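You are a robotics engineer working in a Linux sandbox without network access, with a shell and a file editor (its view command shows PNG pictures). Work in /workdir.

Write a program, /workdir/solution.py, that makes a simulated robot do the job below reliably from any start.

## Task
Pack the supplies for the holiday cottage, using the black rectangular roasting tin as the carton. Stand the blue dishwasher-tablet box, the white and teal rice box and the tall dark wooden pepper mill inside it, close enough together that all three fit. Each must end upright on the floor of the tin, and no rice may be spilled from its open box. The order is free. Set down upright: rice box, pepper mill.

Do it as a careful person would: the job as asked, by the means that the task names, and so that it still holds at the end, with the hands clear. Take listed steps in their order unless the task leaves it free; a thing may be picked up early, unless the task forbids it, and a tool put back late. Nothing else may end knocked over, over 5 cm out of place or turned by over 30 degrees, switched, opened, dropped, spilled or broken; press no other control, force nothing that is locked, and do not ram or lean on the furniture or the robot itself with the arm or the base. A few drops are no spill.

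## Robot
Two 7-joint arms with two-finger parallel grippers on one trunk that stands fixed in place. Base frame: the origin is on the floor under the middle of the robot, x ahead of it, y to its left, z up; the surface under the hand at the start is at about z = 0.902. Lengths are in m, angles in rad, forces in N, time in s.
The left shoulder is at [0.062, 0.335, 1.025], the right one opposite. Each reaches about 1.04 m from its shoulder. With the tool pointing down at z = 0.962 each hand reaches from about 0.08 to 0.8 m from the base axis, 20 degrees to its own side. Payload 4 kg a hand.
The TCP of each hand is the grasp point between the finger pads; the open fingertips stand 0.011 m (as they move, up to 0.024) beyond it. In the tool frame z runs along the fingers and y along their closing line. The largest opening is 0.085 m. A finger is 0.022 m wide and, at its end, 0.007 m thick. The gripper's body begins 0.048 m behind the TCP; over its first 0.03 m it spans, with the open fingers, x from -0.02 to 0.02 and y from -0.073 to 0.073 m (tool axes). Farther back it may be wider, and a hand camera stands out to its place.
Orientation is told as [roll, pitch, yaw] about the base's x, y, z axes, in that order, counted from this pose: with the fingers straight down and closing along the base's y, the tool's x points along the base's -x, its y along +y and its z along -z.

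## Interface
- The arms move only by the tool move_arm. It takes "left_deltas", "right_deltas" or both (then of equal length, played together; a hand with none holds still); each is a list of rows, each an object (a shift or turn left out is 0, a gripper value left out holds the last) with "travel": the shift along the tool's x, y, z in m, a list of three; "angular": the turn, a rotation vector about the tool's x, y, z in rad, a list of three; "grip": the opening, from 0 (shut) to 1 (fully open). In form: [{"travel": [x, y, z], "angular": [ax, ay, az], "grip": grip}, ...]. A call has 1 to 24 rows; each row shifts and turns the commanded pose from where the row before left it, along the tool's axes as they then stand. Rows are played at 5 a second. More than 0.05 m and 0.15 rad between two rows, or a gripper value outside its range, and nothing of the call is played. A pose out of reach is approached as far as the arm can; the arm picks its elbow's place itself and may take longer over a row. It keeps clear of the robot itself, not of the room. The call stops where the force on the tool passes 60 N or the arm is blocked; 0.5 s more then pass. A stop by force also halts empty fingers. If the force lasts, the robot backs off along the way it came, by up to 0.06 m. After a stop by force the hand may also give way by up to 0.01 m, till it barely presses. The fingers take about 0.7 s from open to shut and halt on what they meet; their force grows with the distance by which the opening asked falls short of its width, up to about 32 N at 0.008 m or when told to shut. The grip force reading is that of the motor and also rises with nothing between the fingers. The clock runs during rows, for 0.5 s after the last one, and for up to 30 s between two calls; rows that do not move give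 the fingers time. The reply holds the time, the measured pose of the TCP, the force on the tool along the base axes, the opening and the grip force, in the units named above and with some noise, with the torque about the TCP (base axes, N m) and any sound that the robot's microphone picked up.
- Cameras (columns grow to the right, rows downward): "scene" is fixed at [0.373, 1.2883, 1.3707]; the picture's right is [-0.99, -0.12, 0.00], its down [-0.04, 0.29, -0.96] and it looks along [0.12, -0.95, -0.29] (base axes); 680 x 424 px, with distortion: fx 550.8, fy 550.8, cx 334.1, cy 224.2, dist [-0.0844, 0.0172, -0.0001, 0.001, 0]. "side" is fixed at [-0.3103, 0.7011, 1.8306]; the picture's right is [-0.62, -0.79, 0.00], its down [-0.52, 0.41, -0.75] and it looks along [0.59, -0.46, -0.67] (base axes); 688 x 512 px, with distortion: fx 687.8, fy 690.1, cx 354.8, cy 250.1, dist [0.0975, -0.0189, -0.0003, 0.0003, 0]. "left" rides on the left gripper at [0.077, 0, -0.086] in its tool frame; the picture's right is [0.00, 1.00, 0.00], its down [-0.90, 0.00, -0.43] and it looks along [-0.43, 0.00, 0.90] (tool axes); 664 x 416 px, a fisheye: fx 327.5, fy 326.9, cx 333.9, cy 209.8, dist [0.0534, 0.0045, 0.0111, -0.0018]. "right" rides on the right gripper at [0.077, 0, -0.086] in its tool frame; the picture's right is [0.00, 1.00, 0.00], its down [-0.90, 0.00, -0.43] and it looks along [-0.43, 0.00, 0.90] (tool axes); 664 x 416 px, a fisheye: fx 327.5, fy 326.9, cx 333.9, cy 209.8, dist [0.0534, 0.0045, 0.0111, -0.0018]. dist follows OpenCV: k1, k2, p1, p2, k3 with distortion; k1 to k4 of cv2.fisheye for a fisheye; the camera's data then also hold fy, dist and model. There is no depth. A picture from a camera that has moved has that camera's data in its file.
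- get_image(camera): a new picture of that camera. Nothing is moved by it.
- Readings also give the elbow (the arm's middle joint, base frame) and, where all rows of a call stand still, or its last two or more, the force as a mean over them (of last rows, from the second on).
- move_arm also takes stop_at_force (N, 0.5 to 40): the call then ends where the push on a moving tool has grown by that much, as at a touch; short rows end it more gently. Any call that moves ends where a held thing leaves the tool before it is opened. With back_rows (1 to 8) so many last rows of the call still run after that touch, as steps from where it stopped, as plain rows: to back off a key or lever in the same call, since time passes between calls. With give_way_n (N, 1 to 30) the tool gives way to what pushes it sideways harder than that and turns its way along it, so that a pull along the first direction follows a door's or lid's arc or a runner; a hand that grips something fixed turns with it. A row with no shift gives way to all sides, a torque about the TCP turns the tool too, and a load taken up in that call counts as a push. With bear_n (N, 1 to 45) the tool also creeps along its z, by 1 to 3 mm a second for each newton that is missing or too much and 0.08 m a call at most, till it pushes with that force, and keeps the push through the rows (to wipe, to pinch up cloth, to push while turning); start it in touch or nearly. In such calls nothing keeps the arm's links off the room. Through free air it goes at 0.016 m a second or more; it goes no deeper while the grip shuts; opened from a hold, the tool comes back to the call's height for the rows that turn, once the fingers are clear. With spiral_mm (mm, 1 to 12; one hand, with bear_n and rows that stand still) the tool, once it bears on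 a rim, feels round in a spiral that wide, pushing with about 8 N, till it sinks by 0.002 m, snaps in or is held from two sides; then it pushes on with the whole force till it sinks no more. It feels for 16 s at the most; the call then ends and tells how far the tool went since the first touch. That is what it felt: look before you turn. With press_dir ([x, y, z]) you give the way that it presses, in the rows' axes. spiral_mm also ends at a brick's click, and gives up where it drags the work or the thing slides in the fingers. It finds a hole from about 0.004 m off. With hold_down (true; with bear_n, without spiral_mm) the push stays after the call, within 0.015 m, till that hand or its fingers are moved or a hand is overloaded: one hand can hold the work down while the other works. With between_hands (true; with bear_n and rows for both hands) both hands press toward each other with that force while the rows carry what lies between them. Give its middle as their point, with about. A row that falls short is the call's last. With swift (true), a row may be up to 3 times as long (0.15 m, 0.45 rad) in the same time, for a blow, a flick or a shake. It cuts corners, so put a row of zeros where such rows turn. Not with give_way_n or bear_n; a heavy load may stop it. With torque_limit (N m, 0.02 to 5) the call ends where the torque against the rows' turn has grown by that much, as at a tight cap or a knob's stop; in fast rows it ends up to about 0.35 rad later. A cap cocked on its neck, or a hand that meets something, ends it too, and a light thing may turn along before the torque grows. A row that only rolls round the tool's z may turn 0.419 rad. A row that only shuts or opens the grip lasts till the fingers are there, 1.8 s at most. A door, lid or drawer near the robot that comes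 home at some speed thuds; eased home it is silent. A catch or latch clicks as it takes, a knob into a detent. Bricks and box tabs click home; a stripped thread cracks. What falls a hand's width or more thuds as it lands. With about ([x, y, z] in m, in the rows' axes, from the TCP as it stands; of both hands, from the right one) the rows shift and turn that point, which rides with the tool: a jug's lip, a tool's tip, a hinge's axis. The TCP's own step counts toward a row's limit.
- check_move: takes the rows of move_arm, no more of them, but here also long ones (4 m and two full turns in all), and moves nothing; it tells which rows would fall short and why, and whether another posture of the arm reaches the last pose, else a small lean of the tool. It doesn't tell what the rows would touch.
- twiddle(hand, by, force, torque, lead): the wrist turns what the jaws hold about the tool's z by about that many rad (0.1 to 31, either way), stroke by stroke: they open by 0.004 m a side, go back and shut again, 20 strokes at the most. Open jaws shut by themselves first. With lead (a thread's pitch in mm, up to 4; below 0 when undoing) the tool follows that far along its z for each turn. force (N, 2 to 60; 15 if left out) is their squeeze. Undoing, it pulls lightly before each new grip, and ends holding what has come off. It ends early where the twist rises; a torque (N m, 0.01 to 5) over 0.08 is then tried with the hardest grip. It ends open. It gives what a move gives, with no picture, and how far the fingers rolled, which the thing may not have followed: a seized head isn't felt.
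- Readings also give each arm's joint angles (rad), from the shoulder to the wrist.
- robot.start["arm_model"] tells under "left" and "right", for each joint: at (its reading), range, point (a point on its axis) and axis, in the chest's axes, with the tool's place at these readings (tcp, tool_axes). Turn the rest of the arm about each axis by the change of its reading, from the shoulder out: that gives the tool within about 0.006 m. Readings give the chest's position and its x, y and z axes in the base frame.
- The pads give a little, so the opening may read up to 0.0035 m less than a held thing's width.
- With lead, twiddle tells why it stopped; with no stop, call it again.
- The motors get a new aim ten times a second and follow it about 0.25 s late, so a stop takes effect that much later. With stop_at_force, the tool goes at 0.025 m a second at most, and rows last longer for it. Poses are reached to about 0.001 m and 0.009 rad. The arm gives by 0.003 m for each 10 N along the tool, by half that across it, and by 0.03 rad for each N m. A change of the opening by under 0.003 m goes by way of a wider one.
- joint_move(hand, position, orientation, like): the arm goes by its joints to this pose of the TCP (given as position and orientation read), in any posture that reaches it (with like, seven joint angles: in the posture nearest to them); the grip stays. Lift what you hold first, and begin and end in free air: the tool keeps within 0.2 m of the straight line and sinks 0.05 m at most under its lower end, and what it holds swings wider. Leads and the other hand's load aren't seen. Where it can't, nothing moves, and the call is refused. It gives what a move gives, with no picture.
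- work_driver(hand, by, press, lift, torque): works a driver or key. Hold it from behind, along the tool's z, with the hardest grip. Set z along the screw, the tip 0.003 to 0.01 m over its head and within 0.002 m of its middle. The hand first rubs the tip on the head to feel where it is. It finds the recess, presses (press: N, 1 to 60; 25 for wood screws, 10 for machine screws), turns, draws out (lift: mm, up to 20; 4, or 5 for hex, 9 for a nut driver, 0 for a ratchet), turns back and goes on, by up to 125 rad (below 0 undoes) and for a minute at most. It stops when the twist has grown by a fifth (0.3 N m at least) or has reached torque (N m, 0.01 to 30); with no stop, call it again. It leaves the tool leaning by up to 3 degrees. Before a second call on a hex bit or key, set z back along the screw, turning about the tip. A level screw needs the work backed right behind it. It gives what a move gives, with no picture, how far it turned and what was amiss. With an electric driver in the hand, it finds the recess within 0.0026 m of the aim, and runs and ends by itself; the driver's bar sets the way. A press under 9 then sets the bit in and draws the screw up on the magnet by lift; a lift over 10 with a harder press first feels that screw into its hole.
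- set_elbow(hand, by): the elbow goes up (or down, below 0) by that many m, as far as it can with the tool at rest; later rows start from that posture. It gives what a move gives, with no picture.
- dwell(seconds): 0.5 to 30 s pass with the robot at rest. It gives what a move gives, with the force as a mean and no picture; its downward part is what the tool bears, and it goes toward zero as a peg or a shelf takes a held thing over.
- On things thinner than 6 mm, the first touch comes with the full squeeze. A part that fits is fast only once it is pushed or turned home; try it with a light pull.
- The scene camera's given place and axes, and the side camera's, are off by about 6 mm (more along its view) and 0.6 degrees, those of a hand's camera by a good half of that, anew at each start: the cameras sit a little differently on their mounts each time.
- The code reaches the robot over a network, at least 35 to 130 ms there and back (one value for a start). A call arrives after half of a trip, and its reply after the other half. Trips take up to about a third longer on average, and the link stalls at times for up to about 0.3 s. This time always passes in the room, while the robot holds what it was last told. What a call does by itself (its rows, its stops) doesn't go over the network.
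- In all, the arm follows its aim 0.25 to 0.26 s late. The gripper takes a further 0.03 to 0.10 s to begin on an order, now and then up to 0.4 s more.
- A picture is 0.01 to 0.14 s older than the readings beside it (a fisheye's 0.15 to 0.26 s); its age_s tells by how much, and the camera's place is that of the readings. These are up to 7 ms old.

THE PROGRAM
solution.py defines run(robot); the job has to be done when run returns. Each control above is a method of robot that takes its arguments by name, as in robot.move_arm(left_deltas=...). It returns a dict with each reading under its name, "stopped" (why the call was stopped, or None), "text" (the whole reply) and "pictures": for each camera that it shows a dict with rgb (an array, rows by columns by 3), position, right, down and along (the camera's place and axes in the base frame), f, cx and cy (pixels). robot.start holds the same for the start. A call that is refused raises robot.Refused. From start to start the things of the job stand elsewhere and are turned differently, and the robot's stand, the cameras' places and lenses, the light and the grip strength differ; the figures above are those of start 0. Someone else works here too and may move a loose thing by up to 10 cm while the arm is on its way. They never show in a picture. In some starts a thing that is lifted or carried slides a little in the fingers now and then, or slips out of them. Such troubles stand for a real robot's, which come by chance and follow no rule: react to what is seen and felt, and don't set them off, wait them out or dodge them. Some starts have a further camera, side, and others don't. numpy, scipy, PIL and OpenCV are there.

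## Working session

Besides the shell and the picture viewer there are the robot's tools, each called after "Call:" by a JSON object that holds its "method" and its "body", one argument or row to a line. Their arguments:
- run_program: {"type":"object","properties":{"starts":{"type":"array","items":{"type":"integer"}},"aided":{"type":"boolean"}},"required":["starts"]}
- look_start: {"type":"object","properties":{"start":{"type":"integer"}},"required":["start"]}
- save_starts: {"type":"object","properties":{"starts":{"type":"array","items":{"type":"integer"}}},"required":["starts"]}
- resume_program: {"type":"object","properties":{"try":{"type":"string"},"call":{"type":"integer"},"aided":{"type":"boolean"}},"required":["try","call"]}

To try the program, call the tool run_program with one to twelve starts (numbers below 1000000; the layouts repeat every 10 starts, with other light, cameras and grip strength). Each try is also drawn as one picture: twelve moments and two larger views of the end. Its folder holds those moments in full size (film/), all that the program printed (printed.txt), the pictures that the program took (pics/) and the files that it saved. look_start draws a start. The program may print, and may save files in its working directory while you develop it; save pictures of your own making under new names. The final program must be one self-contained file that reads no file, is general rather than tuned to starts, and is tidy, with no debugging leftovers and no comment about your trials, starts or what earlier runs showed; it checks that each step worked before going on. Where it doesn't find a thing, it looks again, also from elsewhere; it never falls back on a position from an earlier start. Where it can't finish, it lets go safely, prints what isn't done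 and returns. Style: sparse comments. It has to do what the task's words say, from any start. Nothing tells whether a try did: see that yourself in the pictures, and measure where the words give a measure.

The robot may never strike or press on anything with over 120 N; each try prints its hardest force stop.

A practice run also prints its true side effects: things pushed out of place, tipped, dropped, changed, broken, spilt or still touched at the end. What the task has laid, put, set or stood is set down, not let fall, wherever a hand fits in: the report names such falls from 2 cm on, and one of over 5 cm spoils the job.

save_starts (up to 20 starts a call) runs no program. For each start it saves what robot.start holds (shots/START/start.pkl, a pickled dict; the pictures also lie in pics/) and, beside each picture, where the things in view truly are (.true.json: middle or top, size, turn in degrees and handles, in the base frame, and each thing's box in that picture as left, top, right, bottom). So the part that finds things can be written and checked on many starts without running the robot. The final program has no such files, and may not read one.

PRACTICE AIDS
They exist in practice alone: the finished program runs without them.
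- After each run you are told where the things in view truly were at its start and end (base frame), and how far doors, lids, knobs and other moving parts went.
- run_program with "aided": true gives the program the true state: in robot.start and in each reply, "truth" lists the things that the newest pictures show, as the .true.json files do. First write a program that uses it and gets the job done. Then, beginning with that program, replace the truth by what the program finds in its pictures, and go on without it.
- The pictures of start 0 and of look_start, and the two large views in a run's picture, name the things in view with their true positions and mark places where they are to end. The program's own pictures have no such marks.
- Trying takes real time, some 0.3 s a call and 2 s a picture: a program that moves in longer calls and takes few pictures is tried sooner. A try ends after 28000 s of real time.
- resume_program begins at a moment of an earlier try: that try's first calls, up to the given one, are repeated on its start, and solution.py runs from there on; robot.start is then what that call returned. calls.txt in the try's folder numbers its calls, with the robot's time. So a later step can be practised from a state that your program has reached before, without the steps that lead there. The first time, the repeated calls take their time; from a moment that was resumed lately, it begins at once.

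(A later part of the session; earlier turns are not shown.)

View /workdir/v/scene.jpg

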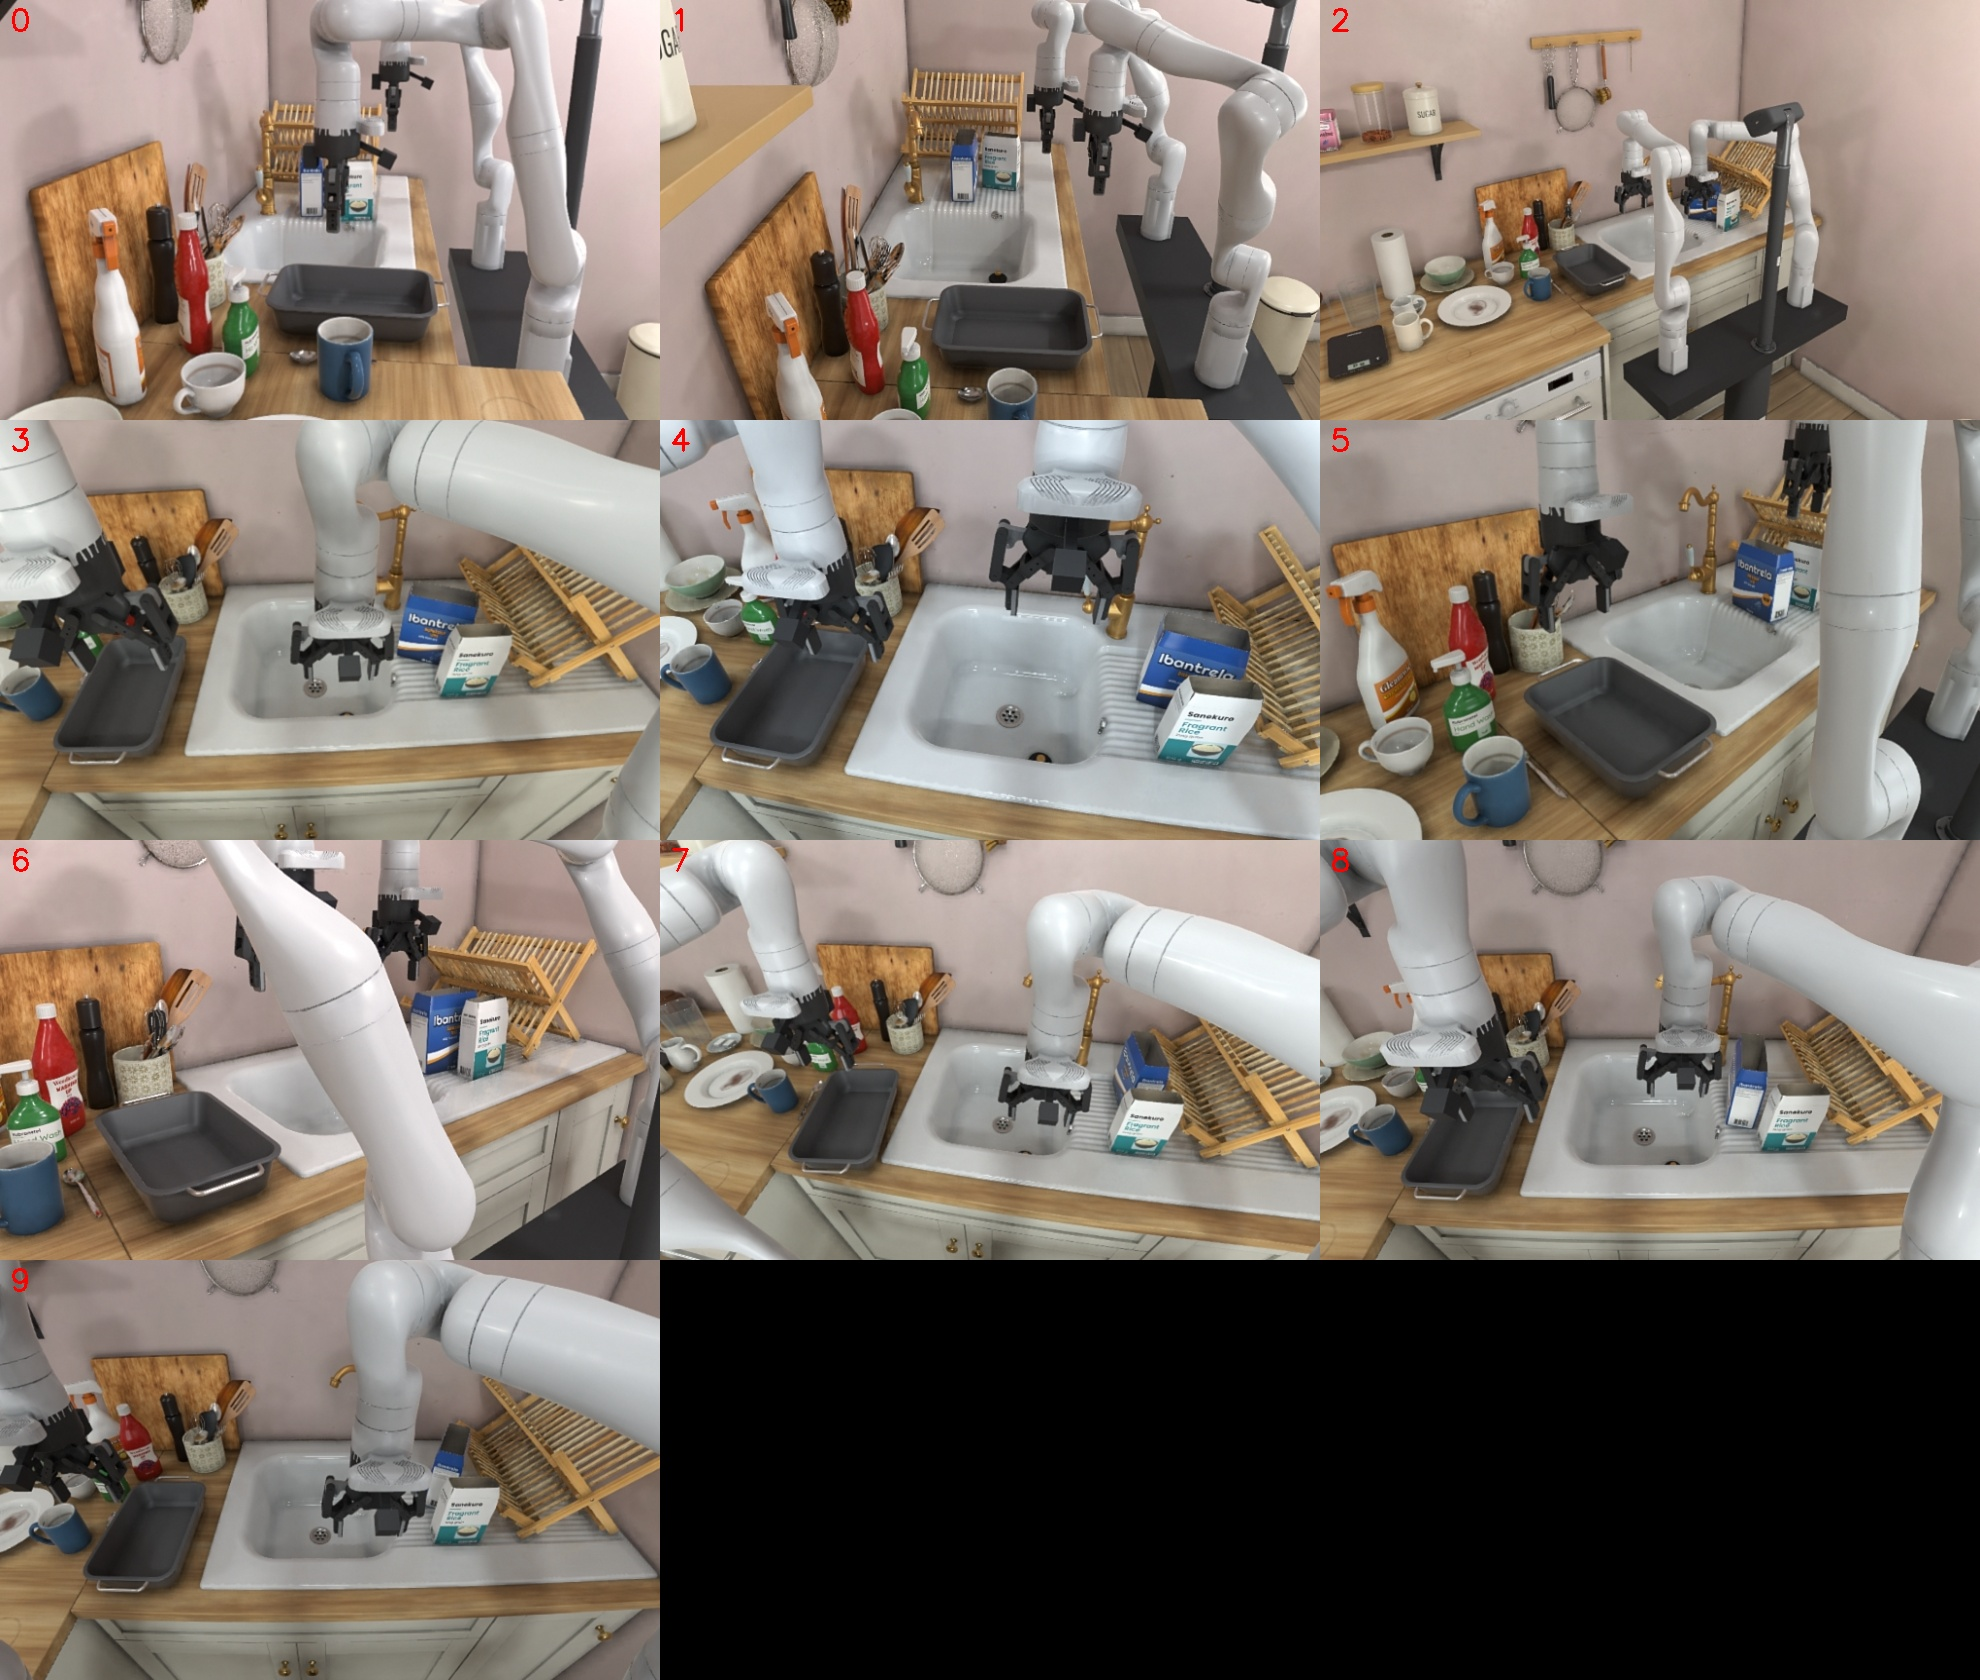

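View /workdir/v/side.jpg

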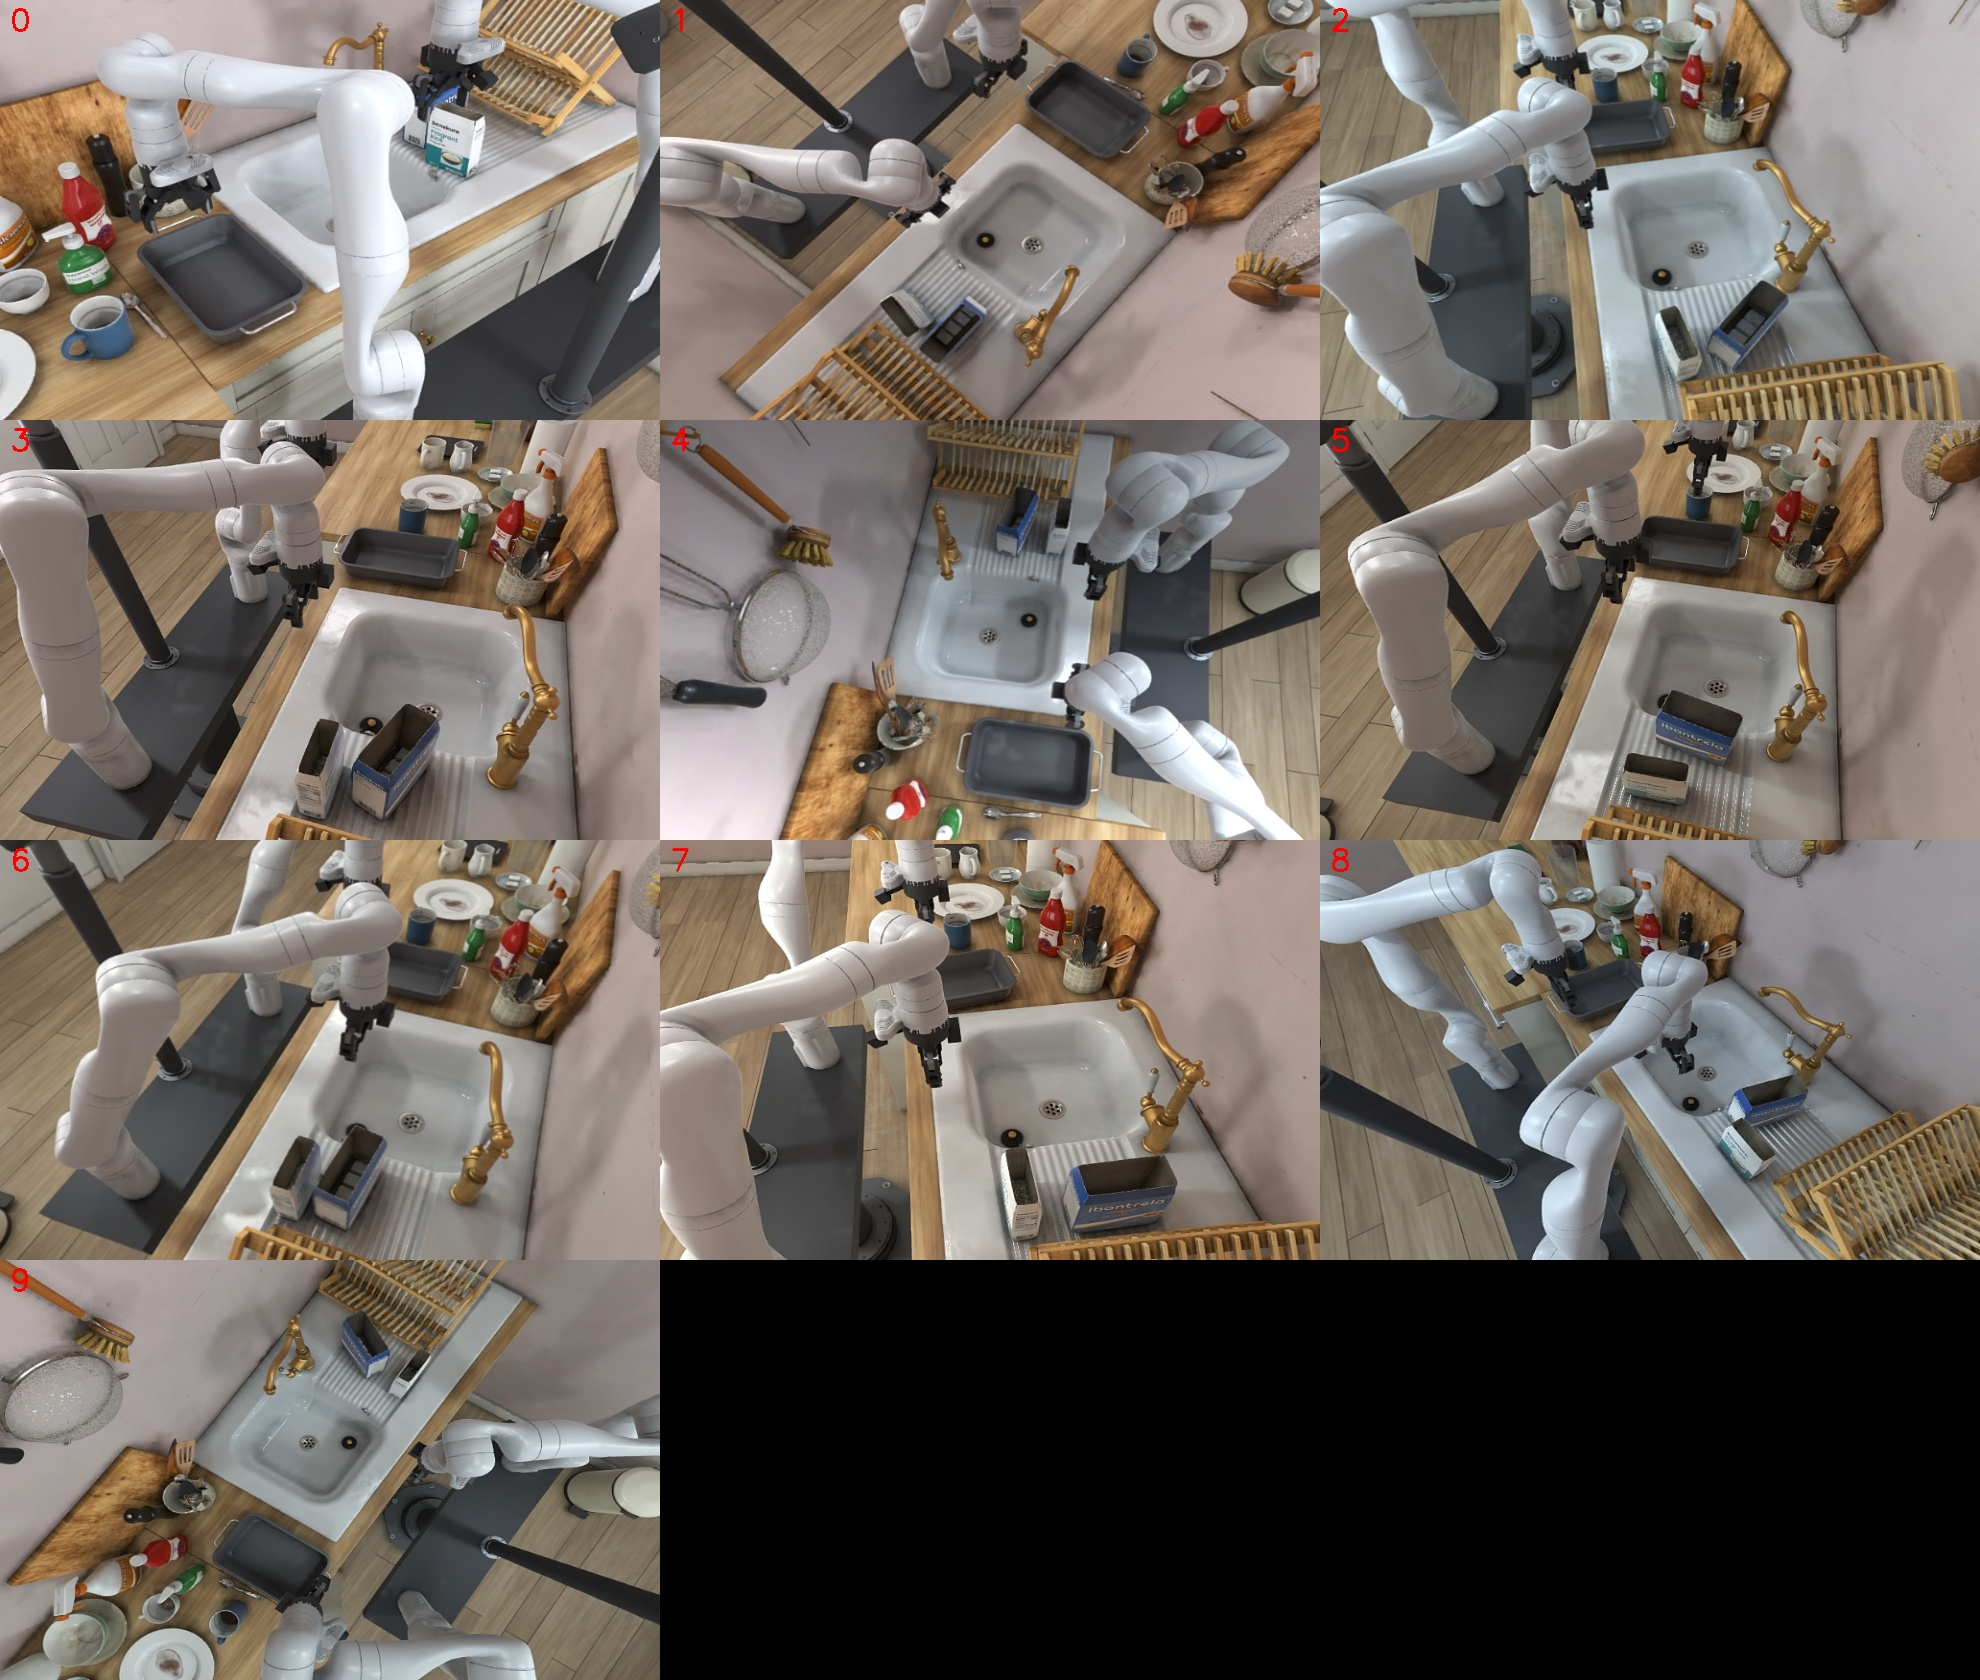

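View /workdir/v/right.jpg

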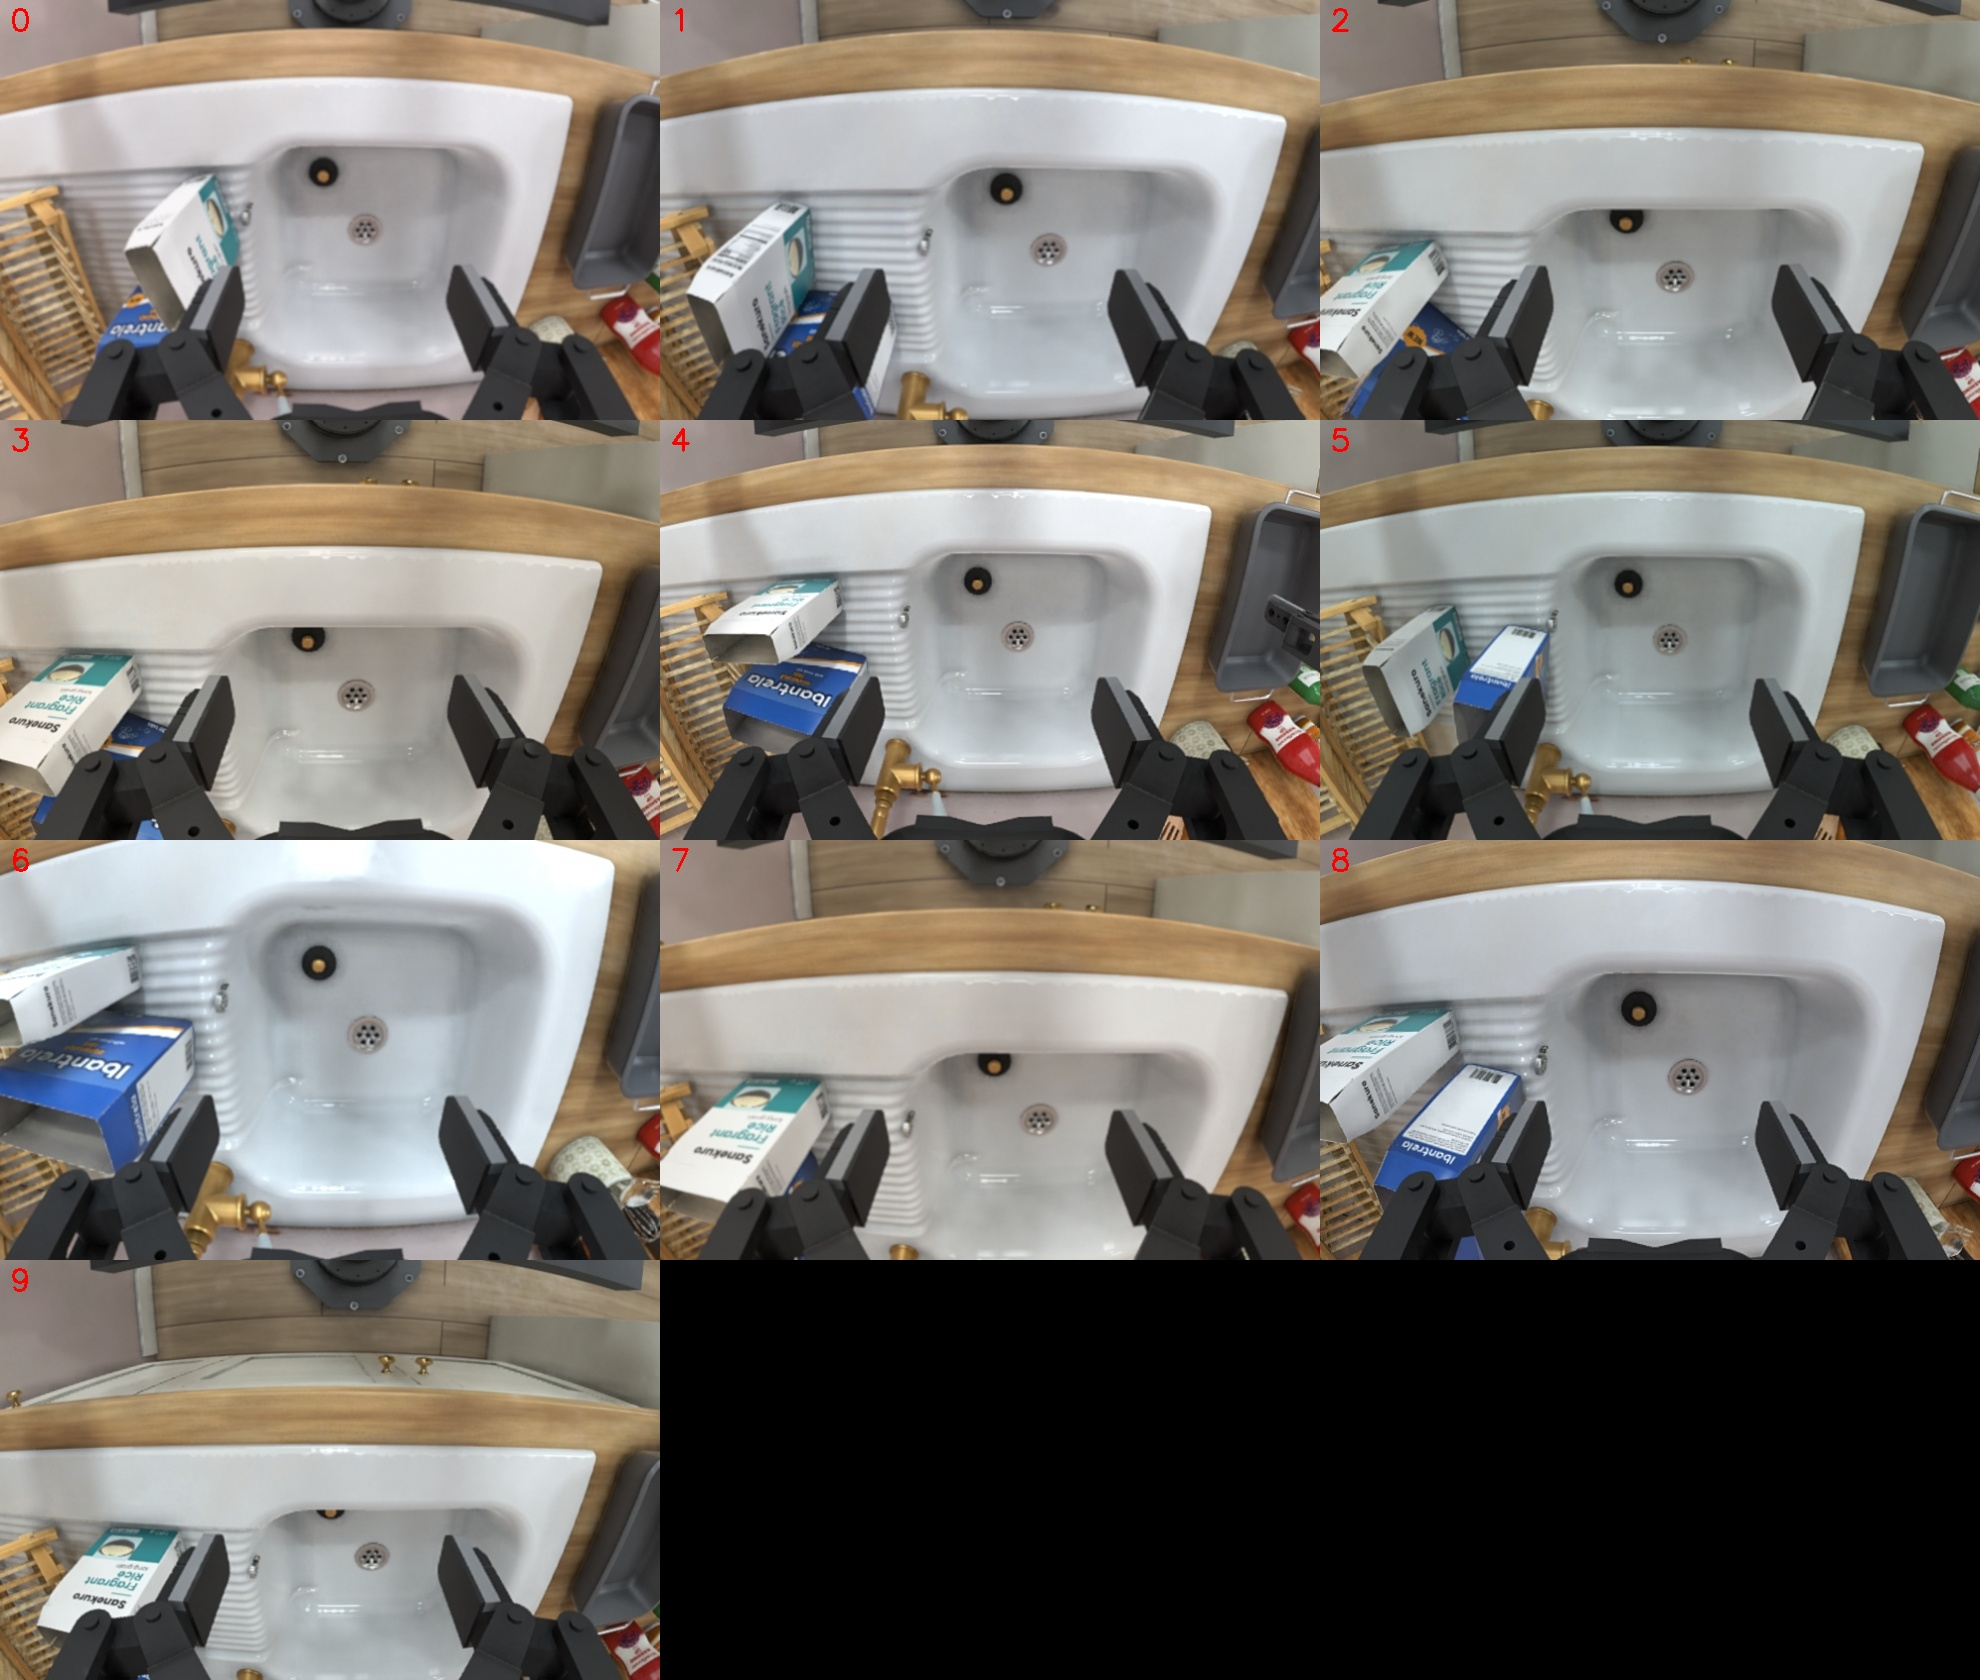

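```bash
cd /workdir; cat > base.py <<'E'
import numpy as np
from scipy.spatial.transform import Rotation as Rot

DOWN = np.diag([-1.0, 1.0, -1.0])

def rz(a): return Rot.from_rotvec([0,0,a]).as_matrix()
def ry(a): return Rot.from_rotvec([0,a,0]).as_matrix()
def tool(yaw, lean=0.0):
    return rz(yaw) @ ry(-lean) @ DOWN

class Arm:
    def __init__(s, robot, side):
        s.robot, s.side = robot, side
        s.take(robot.start)
    def take(s, r):
        s.r = r
        s.p = np.array(r[s.side+'_position'])
        s.R = Rot.from_euler('xyz', r[s.side+'_orientation']).as_matrix() @ DOWN
        return r
    def rows(s, p, R, step=0.04, turn=0.12, grip=None):
        rv = Rot.from_matrix(s.R.T @ R).as_rotvec()
        d = np.array(p) - s.p
        n = max(1, int(np.ceil(max(np.linalg.norm(d)/step, np.linalg.norm(rv)/turn))))
        out=[]
        for i in range(n):
            Ri = s.R @ Rot.from_rotvec(rv*i/n).as_matrix()
            row={'travel': (Ri.T @ d/n).tolist(), 'angular': (rv/n).tolist()}
            if grip is not None: row['grip']=grip
            out.append(row)
        return out
    def go(s, p, R=None, step=0.04, turn=0.12, grip=None, **kw):
        R = s.R if R is None else R
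        rows = s.rows(p, R, step, turn, grip)
        for i in range(0, len(rows), 24):
            r = s.take(s.robot.move_arm(**{s.side+'_deltas': rows[i:i+24]}, **kw))
            if r['stopped']: break
        print(s.side, 'go', np.round(p,3), '->', s.p, 'rot err %.3f'%np.linalg.norm(Rot.from_matrix(s.R.T@R).as_rotvec()), r['stopped'], r[s.side+'_joint angles'], 't', r['t'], list(r.get('pictures',{})))
        return r
E
cat base.py > solution.py; cat >> solution.py <<'E'

def run(robot):
    L, Rr = Arm(robot,'left'), Arm(robot,'right')
    r = Rr.go([0.48,-0.25,1.22], tool(0))
    print(r['text']); print([k for k in r])
    r = robot.get_image(camera='right'); print(r['text']); print([k for k in r])
    r = robot.check_move(right_deltas=[{'travel':[0,0,0],'angular':[0,0,1.5]},{'travel':[0,0,0],'angular':[0,0,-3.0]},{'travel':[0,0,0],'angular':[0,0,-3.0]}]); print(r)
    r = robot.check_move(right_deltas=[{'travel':[-0.1,0,0]},{'travel':[-0.1,0,0]},{'travel':[-0.1,0,0]}]); print(r)
    for p,y,l in [([0.55,-0.28,1.20],0,0),([0.45,-0.28,1.25],0,0.3),([0.5,-0.28,1.25],1.2,0),([0.4,0.0,1.2],1.5,0)]:
        Rr.go(p, tool(y,l)); robot.get_image(camera='right')
    Rr.go([0.35,-0.3,1.25], tool(0))
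    for p,y,l in [([0.45,0.39,1.25],0,0),([0.55,0.42,1.25],0,0.4),([0.62,0.43,1.2],0,0.7),([0.62,0.25,1.2],0.5,0.7),([0.45,0.39,1.1],0,0),([0.40,0.05,1.2],-1.0,0)]:
        L.go(p, tool(y,l)); robot.get_image(camera='left')
    robot.get_image(camera='scene'); robot.get_image(camera='side')
E
```

```text
(no output)
```

Call:
{"method": "run_program", "body": {
  "starts": [0],
  "aided": true
}}

```text
start 0: the program ran to its end; ended at 27 s after 27 calls; force stops 0; side effects: none; picture: runs/002_start0/film.png
truly, at the start (base frame, m): dishwasher tablet box middle [0.613, -0.297, 0.992], turned 101.0 degrees; roasting tin top [0.43, 0.39, 0.908], turned 0.0 degrees; fragrant rice box middle [0.478, -0.226, 0.989], turned 12.0 degrees; pepper mill middle [0.772, 0.431, 0.981], turned -90.0 degrees; roasting tin middle [0.43, 0.39, 0.936], turned 0.0 degrees; soap dispenser pump middle [0.59, 0.58, 1.062], slid to -0.0 (shut 0.0, open 0.013); teaspoon middle [0.45, 0.535, 0.911], turned 5.0 degrees; washing-up liquid cap middle [0.685, 0.515, 1.12], turned -55.0 degrees; mug middle [0.42, 0.62, 0.951], turned 110.0 degrees; soap dispenser middle [0.59, 0.57, 0.972], turned -90.0 degrees; table spoon middle [0.701, 0.343, 0.99], turned 129.0 degrees; small whisk middle [0.701, 0.332, 1.004], turned -69.0 degrees; washing-up liquid middle [0.685, 0.515, 1.015], turned -55.0 degrees; fork middle [0.716, 0.368, 0.984], turned -38.0 degrees; bowl scraper middle [0.726, 0.318, 0.997], turned -64.0 degrees; coffee spoon middle [0.732, 0.352, 0.961], turned 115.0 degrees
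truly, at the end (base frame, m): dishwasher tablet box middle [0.613, -0.297, 0.992], turned 101.0 degrees; roasting tin top [0.43, 0.39, 0.908], turned 0.0 degrees; fragrant rice box middle [0.478, -0.226, 0.989], turned 12.0 degrees; pepper mill middle [0.772, 0.431, 0.981], turned -90.0 degrees; tap spout middle [0.714, -0.16, 1.16], turned to -0.0 degrees (shut 0.0, open 40.0); tap lever middle [0.731, -0.141, 1.01], turned to 0.0 degrees (shut 0.0, open 30.0); cup shelf middle [0.629, -0.468, 0.965], turned to -0.0 degrees (shut 85.0, open 0.0); table spoon middle [0.701, 0.343, 0.99], turned 129.0 degrees; small whisk middle [0.701, 0.332, 1.004], turned -69.0 degrees; roasting tin middle [0.43, 0.39, 0.936], turned 0.0 degrees
truly, parts that move: soap dispenser pump slides from 0 (shut) to 13 (open) mm: -0 at the start, -0 to -0 on the way, -0 at the end; tap spout turns from 0 (shut) to 40 (open) degrees: -0 at the start, -0 to -0 on the way, -0 at the end; tap lever turns from 0 (shut) to 30 (open) degrees: 0 at the start, 0 to 0 on the way, 0 at the end; pepper mill head turns from 0 (shut) to 360 (open) degrees: -0 at the start, -0 to -0 on the way, -0 at the end; cup shelf turns from 85 (shut) to 0 (open) degrees: -0 at the start, -0 to -0 on the way, -0 at the end
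, 'size': [0.078, 0.05, 0.137], 'yaw': -90.0, 'tilt': 0, 'foot_top_z': [0.904, 1.041]}, {'name': 'tap spout', 'centre': [0.714, -0.16, 1.16], 'handles': [[0.705, -0.124, 1.192]], 'moves': 'turns', 'axis': [0.0, 0.03, 1.0], 'pivot': [0.731, -0.221, 1.036], 'now': -0.0, 'shut_open': [0.0, 40.0]}, {'name': 'table spoon', 'centre': [0.701, 0.343, 0.99], 'size': [0.04, 0.011, 0.205], 'yaw': 129.0, 'tilt': 39, 'foot_top_z': [0.906, 1.074]}, {'name': 'small whisk', 'centre': [0.701, 0.332, 1.004], 'size': [0.039, 0.039, 0.188], 'yaw': -69.0, 'tilt': 4, 'foot_top_z': [0.908, 1.099]}, {'name': 'washing-up liquid', 'centre': [0.685, 0.515, 1.015], 'size': [0.078, 0.05, 0.223], 'yaw': -55.0, 'tilt': 0, 'foot_top_z': [0.904, 1.127]}, {'name': 'fork', 'centre': [0.716, 0.368, 0.984], 'size': [0.026, 0.011, 0.19], 'yaw': -38.0, 'tilt': 40, 'foot_top_z': [0.903, 1.066]}, {'name': 'bowl scraper', 'centre': [0.726, 0.318, 0.997], 'size': [0.049, 0.009, 0.175], 'yaw': -64.0, 'tilt': 8, 'foot_top_z': [0.907, 1.087]}], 'pictures': {}}
right go [ 0.55 -0.28  1.2 ] -> [ 0.5496 -0.2802  1.1994] rot err 0.003 None [0.136, 0.492, 0.096, 0.71, -0.051, 1.943, 3.07] t 3.9 []
right go [ 0.45 -0.28  1.25] -> [ 0.4508 -0.2797  1.2488] rot err 0.005 None [0.126, 0.014, -0.042, 1.237, 0.054, 1.595, 2.981] t 6.0 []
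right go [ 0.5  -0.28  1.25] -> [ 0.4745 -0.28    1.2484] rot err 0.565 None [-0.592, 0.627, -1.824, 0.972, 0.843, 2.053, 3.058] t 11.0 []
right go [0.4 0.  1.2] -> [ 0.4534 -0.21    1.2353] rot err 0.643 None [-0.424, 0.642, -1.836, 1.023, 0.841, 2.053, 3.061] t 12.3 []
right go [ 0.35 -0.3   1.25] -> [ 0.3498 -0.2975  1.2492] rot err 0.006 None [-1.002, 0.424, -1.885, 1.183, 0.457, 2.049, 2.449] t 14.6 []
left go [0.45 0.39 1.25] -> [0.4482 0.3896 1.251 ] rot err 0.006 None [0.405, 0.3, 0.939, 0.923, -0.269, 2.018, -2.749] t 16.0 []
left go [0.55 0.42 1.25] -> [0.553  0.4196 1.2483] rot err 0.009 None [0.386, 0.255, 0.929, 1.068, -0.384, 1.557, -2.714] t 17.5 []
left go [0.62 0.43 1.2 ] -> [0.6178 0.4311 1.2002] rot err 0.006 None [0.62, 0.211, 1.148, 1.473, -0.592, 0.988, -2.505] t 18.8 []
left go [0.62 0.25 1.2 ] -> [0.6215 0.2489 1.2014] rot err 0.009 None [1.08, 1.035, 2.251, 1.312, -1.15, 1.578, -3.061] t 21.0 []
left go [0.45 0.39 1.1 ] -> [0.4486 0.3911 1.1   ] rot err 0.004 None [0.782, 0.696, 1.831, 1.497, -0.689, 1.798, -2.194] t 23.5 []
left go [0.4  0.05 1.2 ] -> [0.402  0.0509 1.2005] rot err 0.005 None [1.325, 0.536, 1.398, 0.97, -0.585, 2.002, -2.361] t 26.2 []
```

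```bash
cd /workdir; ls runs/002_start0 runs/002_start0/pics; cut -c1-900 runs/002_start0/printed.txt | head -60; cat runs/002_start0/calls.txt | cut -c1-200 | head
```

```text
runs/002_start0:
calls.txt
film
film.png
pics
printed.txt
solution.py

runs/002_start0/pics:
000_left.json
000_left.png
000_right.json
000_right.png
000_scene.json
000_scene.png
000_side.json
000_side.png
002_right.json
002_right.png
006_right.json
006_right.png
009_right.json
009_right.png
011_right.json
011_right.png
014_right.json
014_right.png
017_left.json
017_left.png
020_left.json
020_left.png
022_left.json
022_left.png
024_left.json
024_left.png
027_left.json
027_left.png
029_left.json
029_left.png
030_scene.json
030_scene.png
031_side.json
031_side.png
right go [ 0.48 -0.25  1.22] -> [ 0.4821 -0.2492  1.2214] rot err 0.000 None [0.237, 0.323, 0.091, 0.901, -0.031, 1.918, 2.979] t 2.6 []
t: 2.6
left_position: [0.4581, 0.4285, 1.1091]
left_orientation: [0.0, -0.001, 0.0]
left_ft_force: [0.1, 0.6, -0.3]
left_wrist_torque: [0.02, 0.0, -0.01]
left_opening: 0.0851
left_grasp_force: 0.0
left_joint angles: [0.433, 0.293, 0.946, 1.415, -0.237, 1.552, -2.644]
left_elbow: [0.1783, 0.2848, 1.4229]
right_position: [0.4821, -0.2492, 1.2214]
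right_orientation: [0.0, 0.0, 0.0]
right_ft_force: [0.6, -0.2, -0.7]
right_wrist_torque: [-0.01, -0.01, -0.06]
right_opening: 0.0849
right_grasp_force: 0.0
right_joint angles: [0.237, 0.323, 0.091, 0.901, -0.031, 1.918, 2.979]
right_elbow: [0.1918, -0.305, 1.4245]
right joints allow a turn about the tool's z of: [6.283, -0.175]
chest position: [-0.0001, 0.0001, 1.025]
chest axes: [[1.0, 0.0, 0.0], [0.0, 1.0, 0.0], [0.0, 0.0, 1.0]]
['stopped', 'text', 't', 'left_position', 'left_orientation', 'left_ft_force', 'left_wrist_torque', 'left_opening', 'left_grasp_force', 'left_joint angles', 'left_elbow', 'right_position', 'right_orientation', 'right_ft_force', 'right_wrist_torque', 'right_opening', 'right_grasp_force', 'right_joint angles', 'right_elbow', "right joints allow a turn about the tool's z of", 'chest position', 'chest axes', 'truth', 'pictures']
taken
['stopped', 'text', 'taken', 'truth', 'pictures']
{'stopped': None, 'text': 'right hand would fall short: row 2, 3 (row 2: joint 6, 7 at its end (1 is at the shoulder); short by 0.002 m and 0.908 rad; another posture of the arm reaches the last pose)', 'right hand would fall short': 'row 2, 3 (row 2: joint 6, 7 at its end (1 is at the shoulder); short by 0.002 m and 0.908 rad; another posture of the arm reaches the last pose)', 'truth': [{'name': 'dishwasher tablet box', 'centre': [0.613, -0.297, 0.992], 'size': [0.15, 0.072, 0.175], 'yaw': 101.0, 'tilt': 1, 'foot_top_z': [0.903, 1.08]}, {'name': 'roasting tin', 'top': [0.43, 0.39, 0.908], 'size': [0.242, 0.146], 'yaw': 0.0}, {'name': 'fragrant rice box', 'centre': [0.478, -0.226, 0.989], 'size': [0.115, 0.048, 0.17], 'yaw': 12.0, 'tilt': 1, 'foot_top_z': [0.903, 1.074]}, {'name': 'pepper mill', 'centre': [0.772, 0.431, 0.981], 'size': [0.054, 0.054, 0.155], 'yaw': -90.0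, 'tilt': 0, 'fo
{'stopped': None, 'text': 'right hand would fall short: row 1, 2, 3 (row 1: joint 6 at its end (1 is at the shoulder); short by 0.028 m and 0.0 rad; no clear posture reaches the last pose from here)', 'right hand would fall short': 'row 1, 2, 3 (row 1: joint 6 at its end (1 is at the shoulder); short by 0.028 m and 0.0 rad; no clear posture reaches the last pose from here)', 'truth': [{'name': 'dishwasher tablet box', 'centre': [0.613, -0.297, 0.992], 'size': [0.15, 0.072, 0.175], 'yaw': 101.0, 'tilt': 1, 'foot_top_z': [0.903, 1.08]}, {'name': 'roasting tin', 'top': [0.43, 0.39, 0.908], 'size': [0.242, 0.146], 'yaw': 0.0}, {'name': 'fragrant rice box', 'centre': [0.478, -0.226, 0.989], 'size': [0.115, 0.048, 0.17], 'yaw': 12.0, 'tilt': 1, 'foot_top_z': [0.903, 1.074]}, {'name': 'pepper mill', 'centre': [0.772, 0.431, 0.981], 'size': [0.054, 0.054, 0.155], 'yaw': -90.0, 'tilt': 0, 'foot_t
right go [ 0.55 -0.28  1.2 ] -> [ 0.5496 -0.2802  1.1994] rot err 0.003 None [0.136, 0.492, 0.096, 0.71, -0.051, 1.943, 3.07] t 3.9 []
right go [ 0.45 -0.28  1.25] -> [ 0.4508 -0.2797  1.2488] rot err 0.005 None [0.126, 0.014, -0.042, 1.237, 0.054, 1.595, 2.981] t 6.0 []
right go [ 0.5  -0.28  1.25] -> [ 0.4745 -0.28    1.2484] rot err 0.565 None [-0.592, 0.627, -1.824, 0.972, 0.843, 2.053, 3.058] t 11.0 []
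right go [0.4 0.  1.2] -> [ 0.4534 -0.21    1.2353] rot err 0.643 None [-0.424, 0.642, -1.836, 1.023, 0.841, 2.053, 3.061] t 12.3 []
right go [ 0.35 -0.3   1.25] -> [ 0.3498 -0.2975  1.2492] rot err 0.006 None [-1.002, 0.424, -1.885, 1.183, 0.457, 2.049, 2.449] t 14.6 []
left go [0.45 0.39 1.25] -> [0.4482 0.3896 1.251 ] rot err 0.006 None [0.405, 0.3, 0.939, 0.923, -0.269, 2.018, -2.749] t 16.0 []
left go [0.55 0.42 1.25] -> [0.553  0.4196 1.2483] rot err 0.009 None [0.386, 0.255, 0.929, 1.068, -0.384, 1.557, -2.714] t 17.5 []
left go [0.62 0.43 1.2 ] -> [0.6178 0.4311 1.2002] rot err 0.006 None [0.62, 0.211, 1.148, 1.473, -0.592, 0.988, -2.505] t 18.8 []
left go [0.62 0.25 1.2 ] -> [0.6215 0.2489 1.2014] rot err 0.009 None [1.08, 1.035, 2.251, 1.312, -1.15, 1.578, -3.061] t 21.0 []
left go [0.45 0.39 1.1 ] -> [0.4486 0.3911 1.1   ] rot err 0.004 None [0.782, 0.696, 1.831, 1.497, -0.689, 1.798, -2.194] t 23.5 []
left go [0.4  0.05 1.2 ] -> [0.402  0.0509 1.2005] rot err 0.005 None [1.325, 0.536, 1.398, 0.97, -0.585, 2.002, -2.361] t 26.2 []
1 2.6 s move_arm
2 2.7 s get_image
3 2.8 s check_move
4 2.9 s check_move
5 3.9 s move_arm
6 3.9 s get_image
7 6.0 s move_arm
8 6.0 s get_image
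9 11.0 s move_arm
10 11.1 s get_image
```

```bash
cd /workdir; cat > sheet.py <<'E'
import sys, cv2, numpy as np
def sheet(files, out, cols=3, w=664, h=416, labels=None):
    ims=[]
    for i,f in enumerate(files):
        im=cv2.imread(f) if isinstance(f,str) else f
        im=cv2.resize(im,(w,h))
        lab=labels[i] if labels else (f.split('/')[-1] if isinstance(f,str) else str(i))
        cv2.putText(im,lab,(5,18),0,0.55,(0,0,255),2)
        ims.append(im)
    while len(ims)%cols: ims.append(np.zeros_like(ims[0]))
    cv2.imwrite(out,np.vstack([np.hstack(ims[i:i+cols]) for i in range(0,len(ims),cols)]))
if __name__=='__main__': sheet(sys.argv[3:], sys.argv[1], int(sys.argv[2]))
E
P=runs/002_start0/pics; python3 sheet.py v/a.jpg 3 $P/002_right.png $P/006_right.png $P/009_right.png $P/017_left.png $P/020_left.png $P/022_left.png $P/024_left.png $P/027_left.png $P/029_left.png; cat $P/022_left.json
```

```text
{"position": [0.5029, 0.432, 1.2174], "right": [-0.0008, 1.0, -0.0042], "down": [0.4117, 0.0041, 0.9113], "along": [0.9113, -0.001, -0.4117], "f": 327.5, "cx": 333.9, "cy": 209.8, "fy": 326.9, "dist": [0.0534, 0.0045, 0.0111, -0.0018], "model": "fisheye", "age_s": 0.198}
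```

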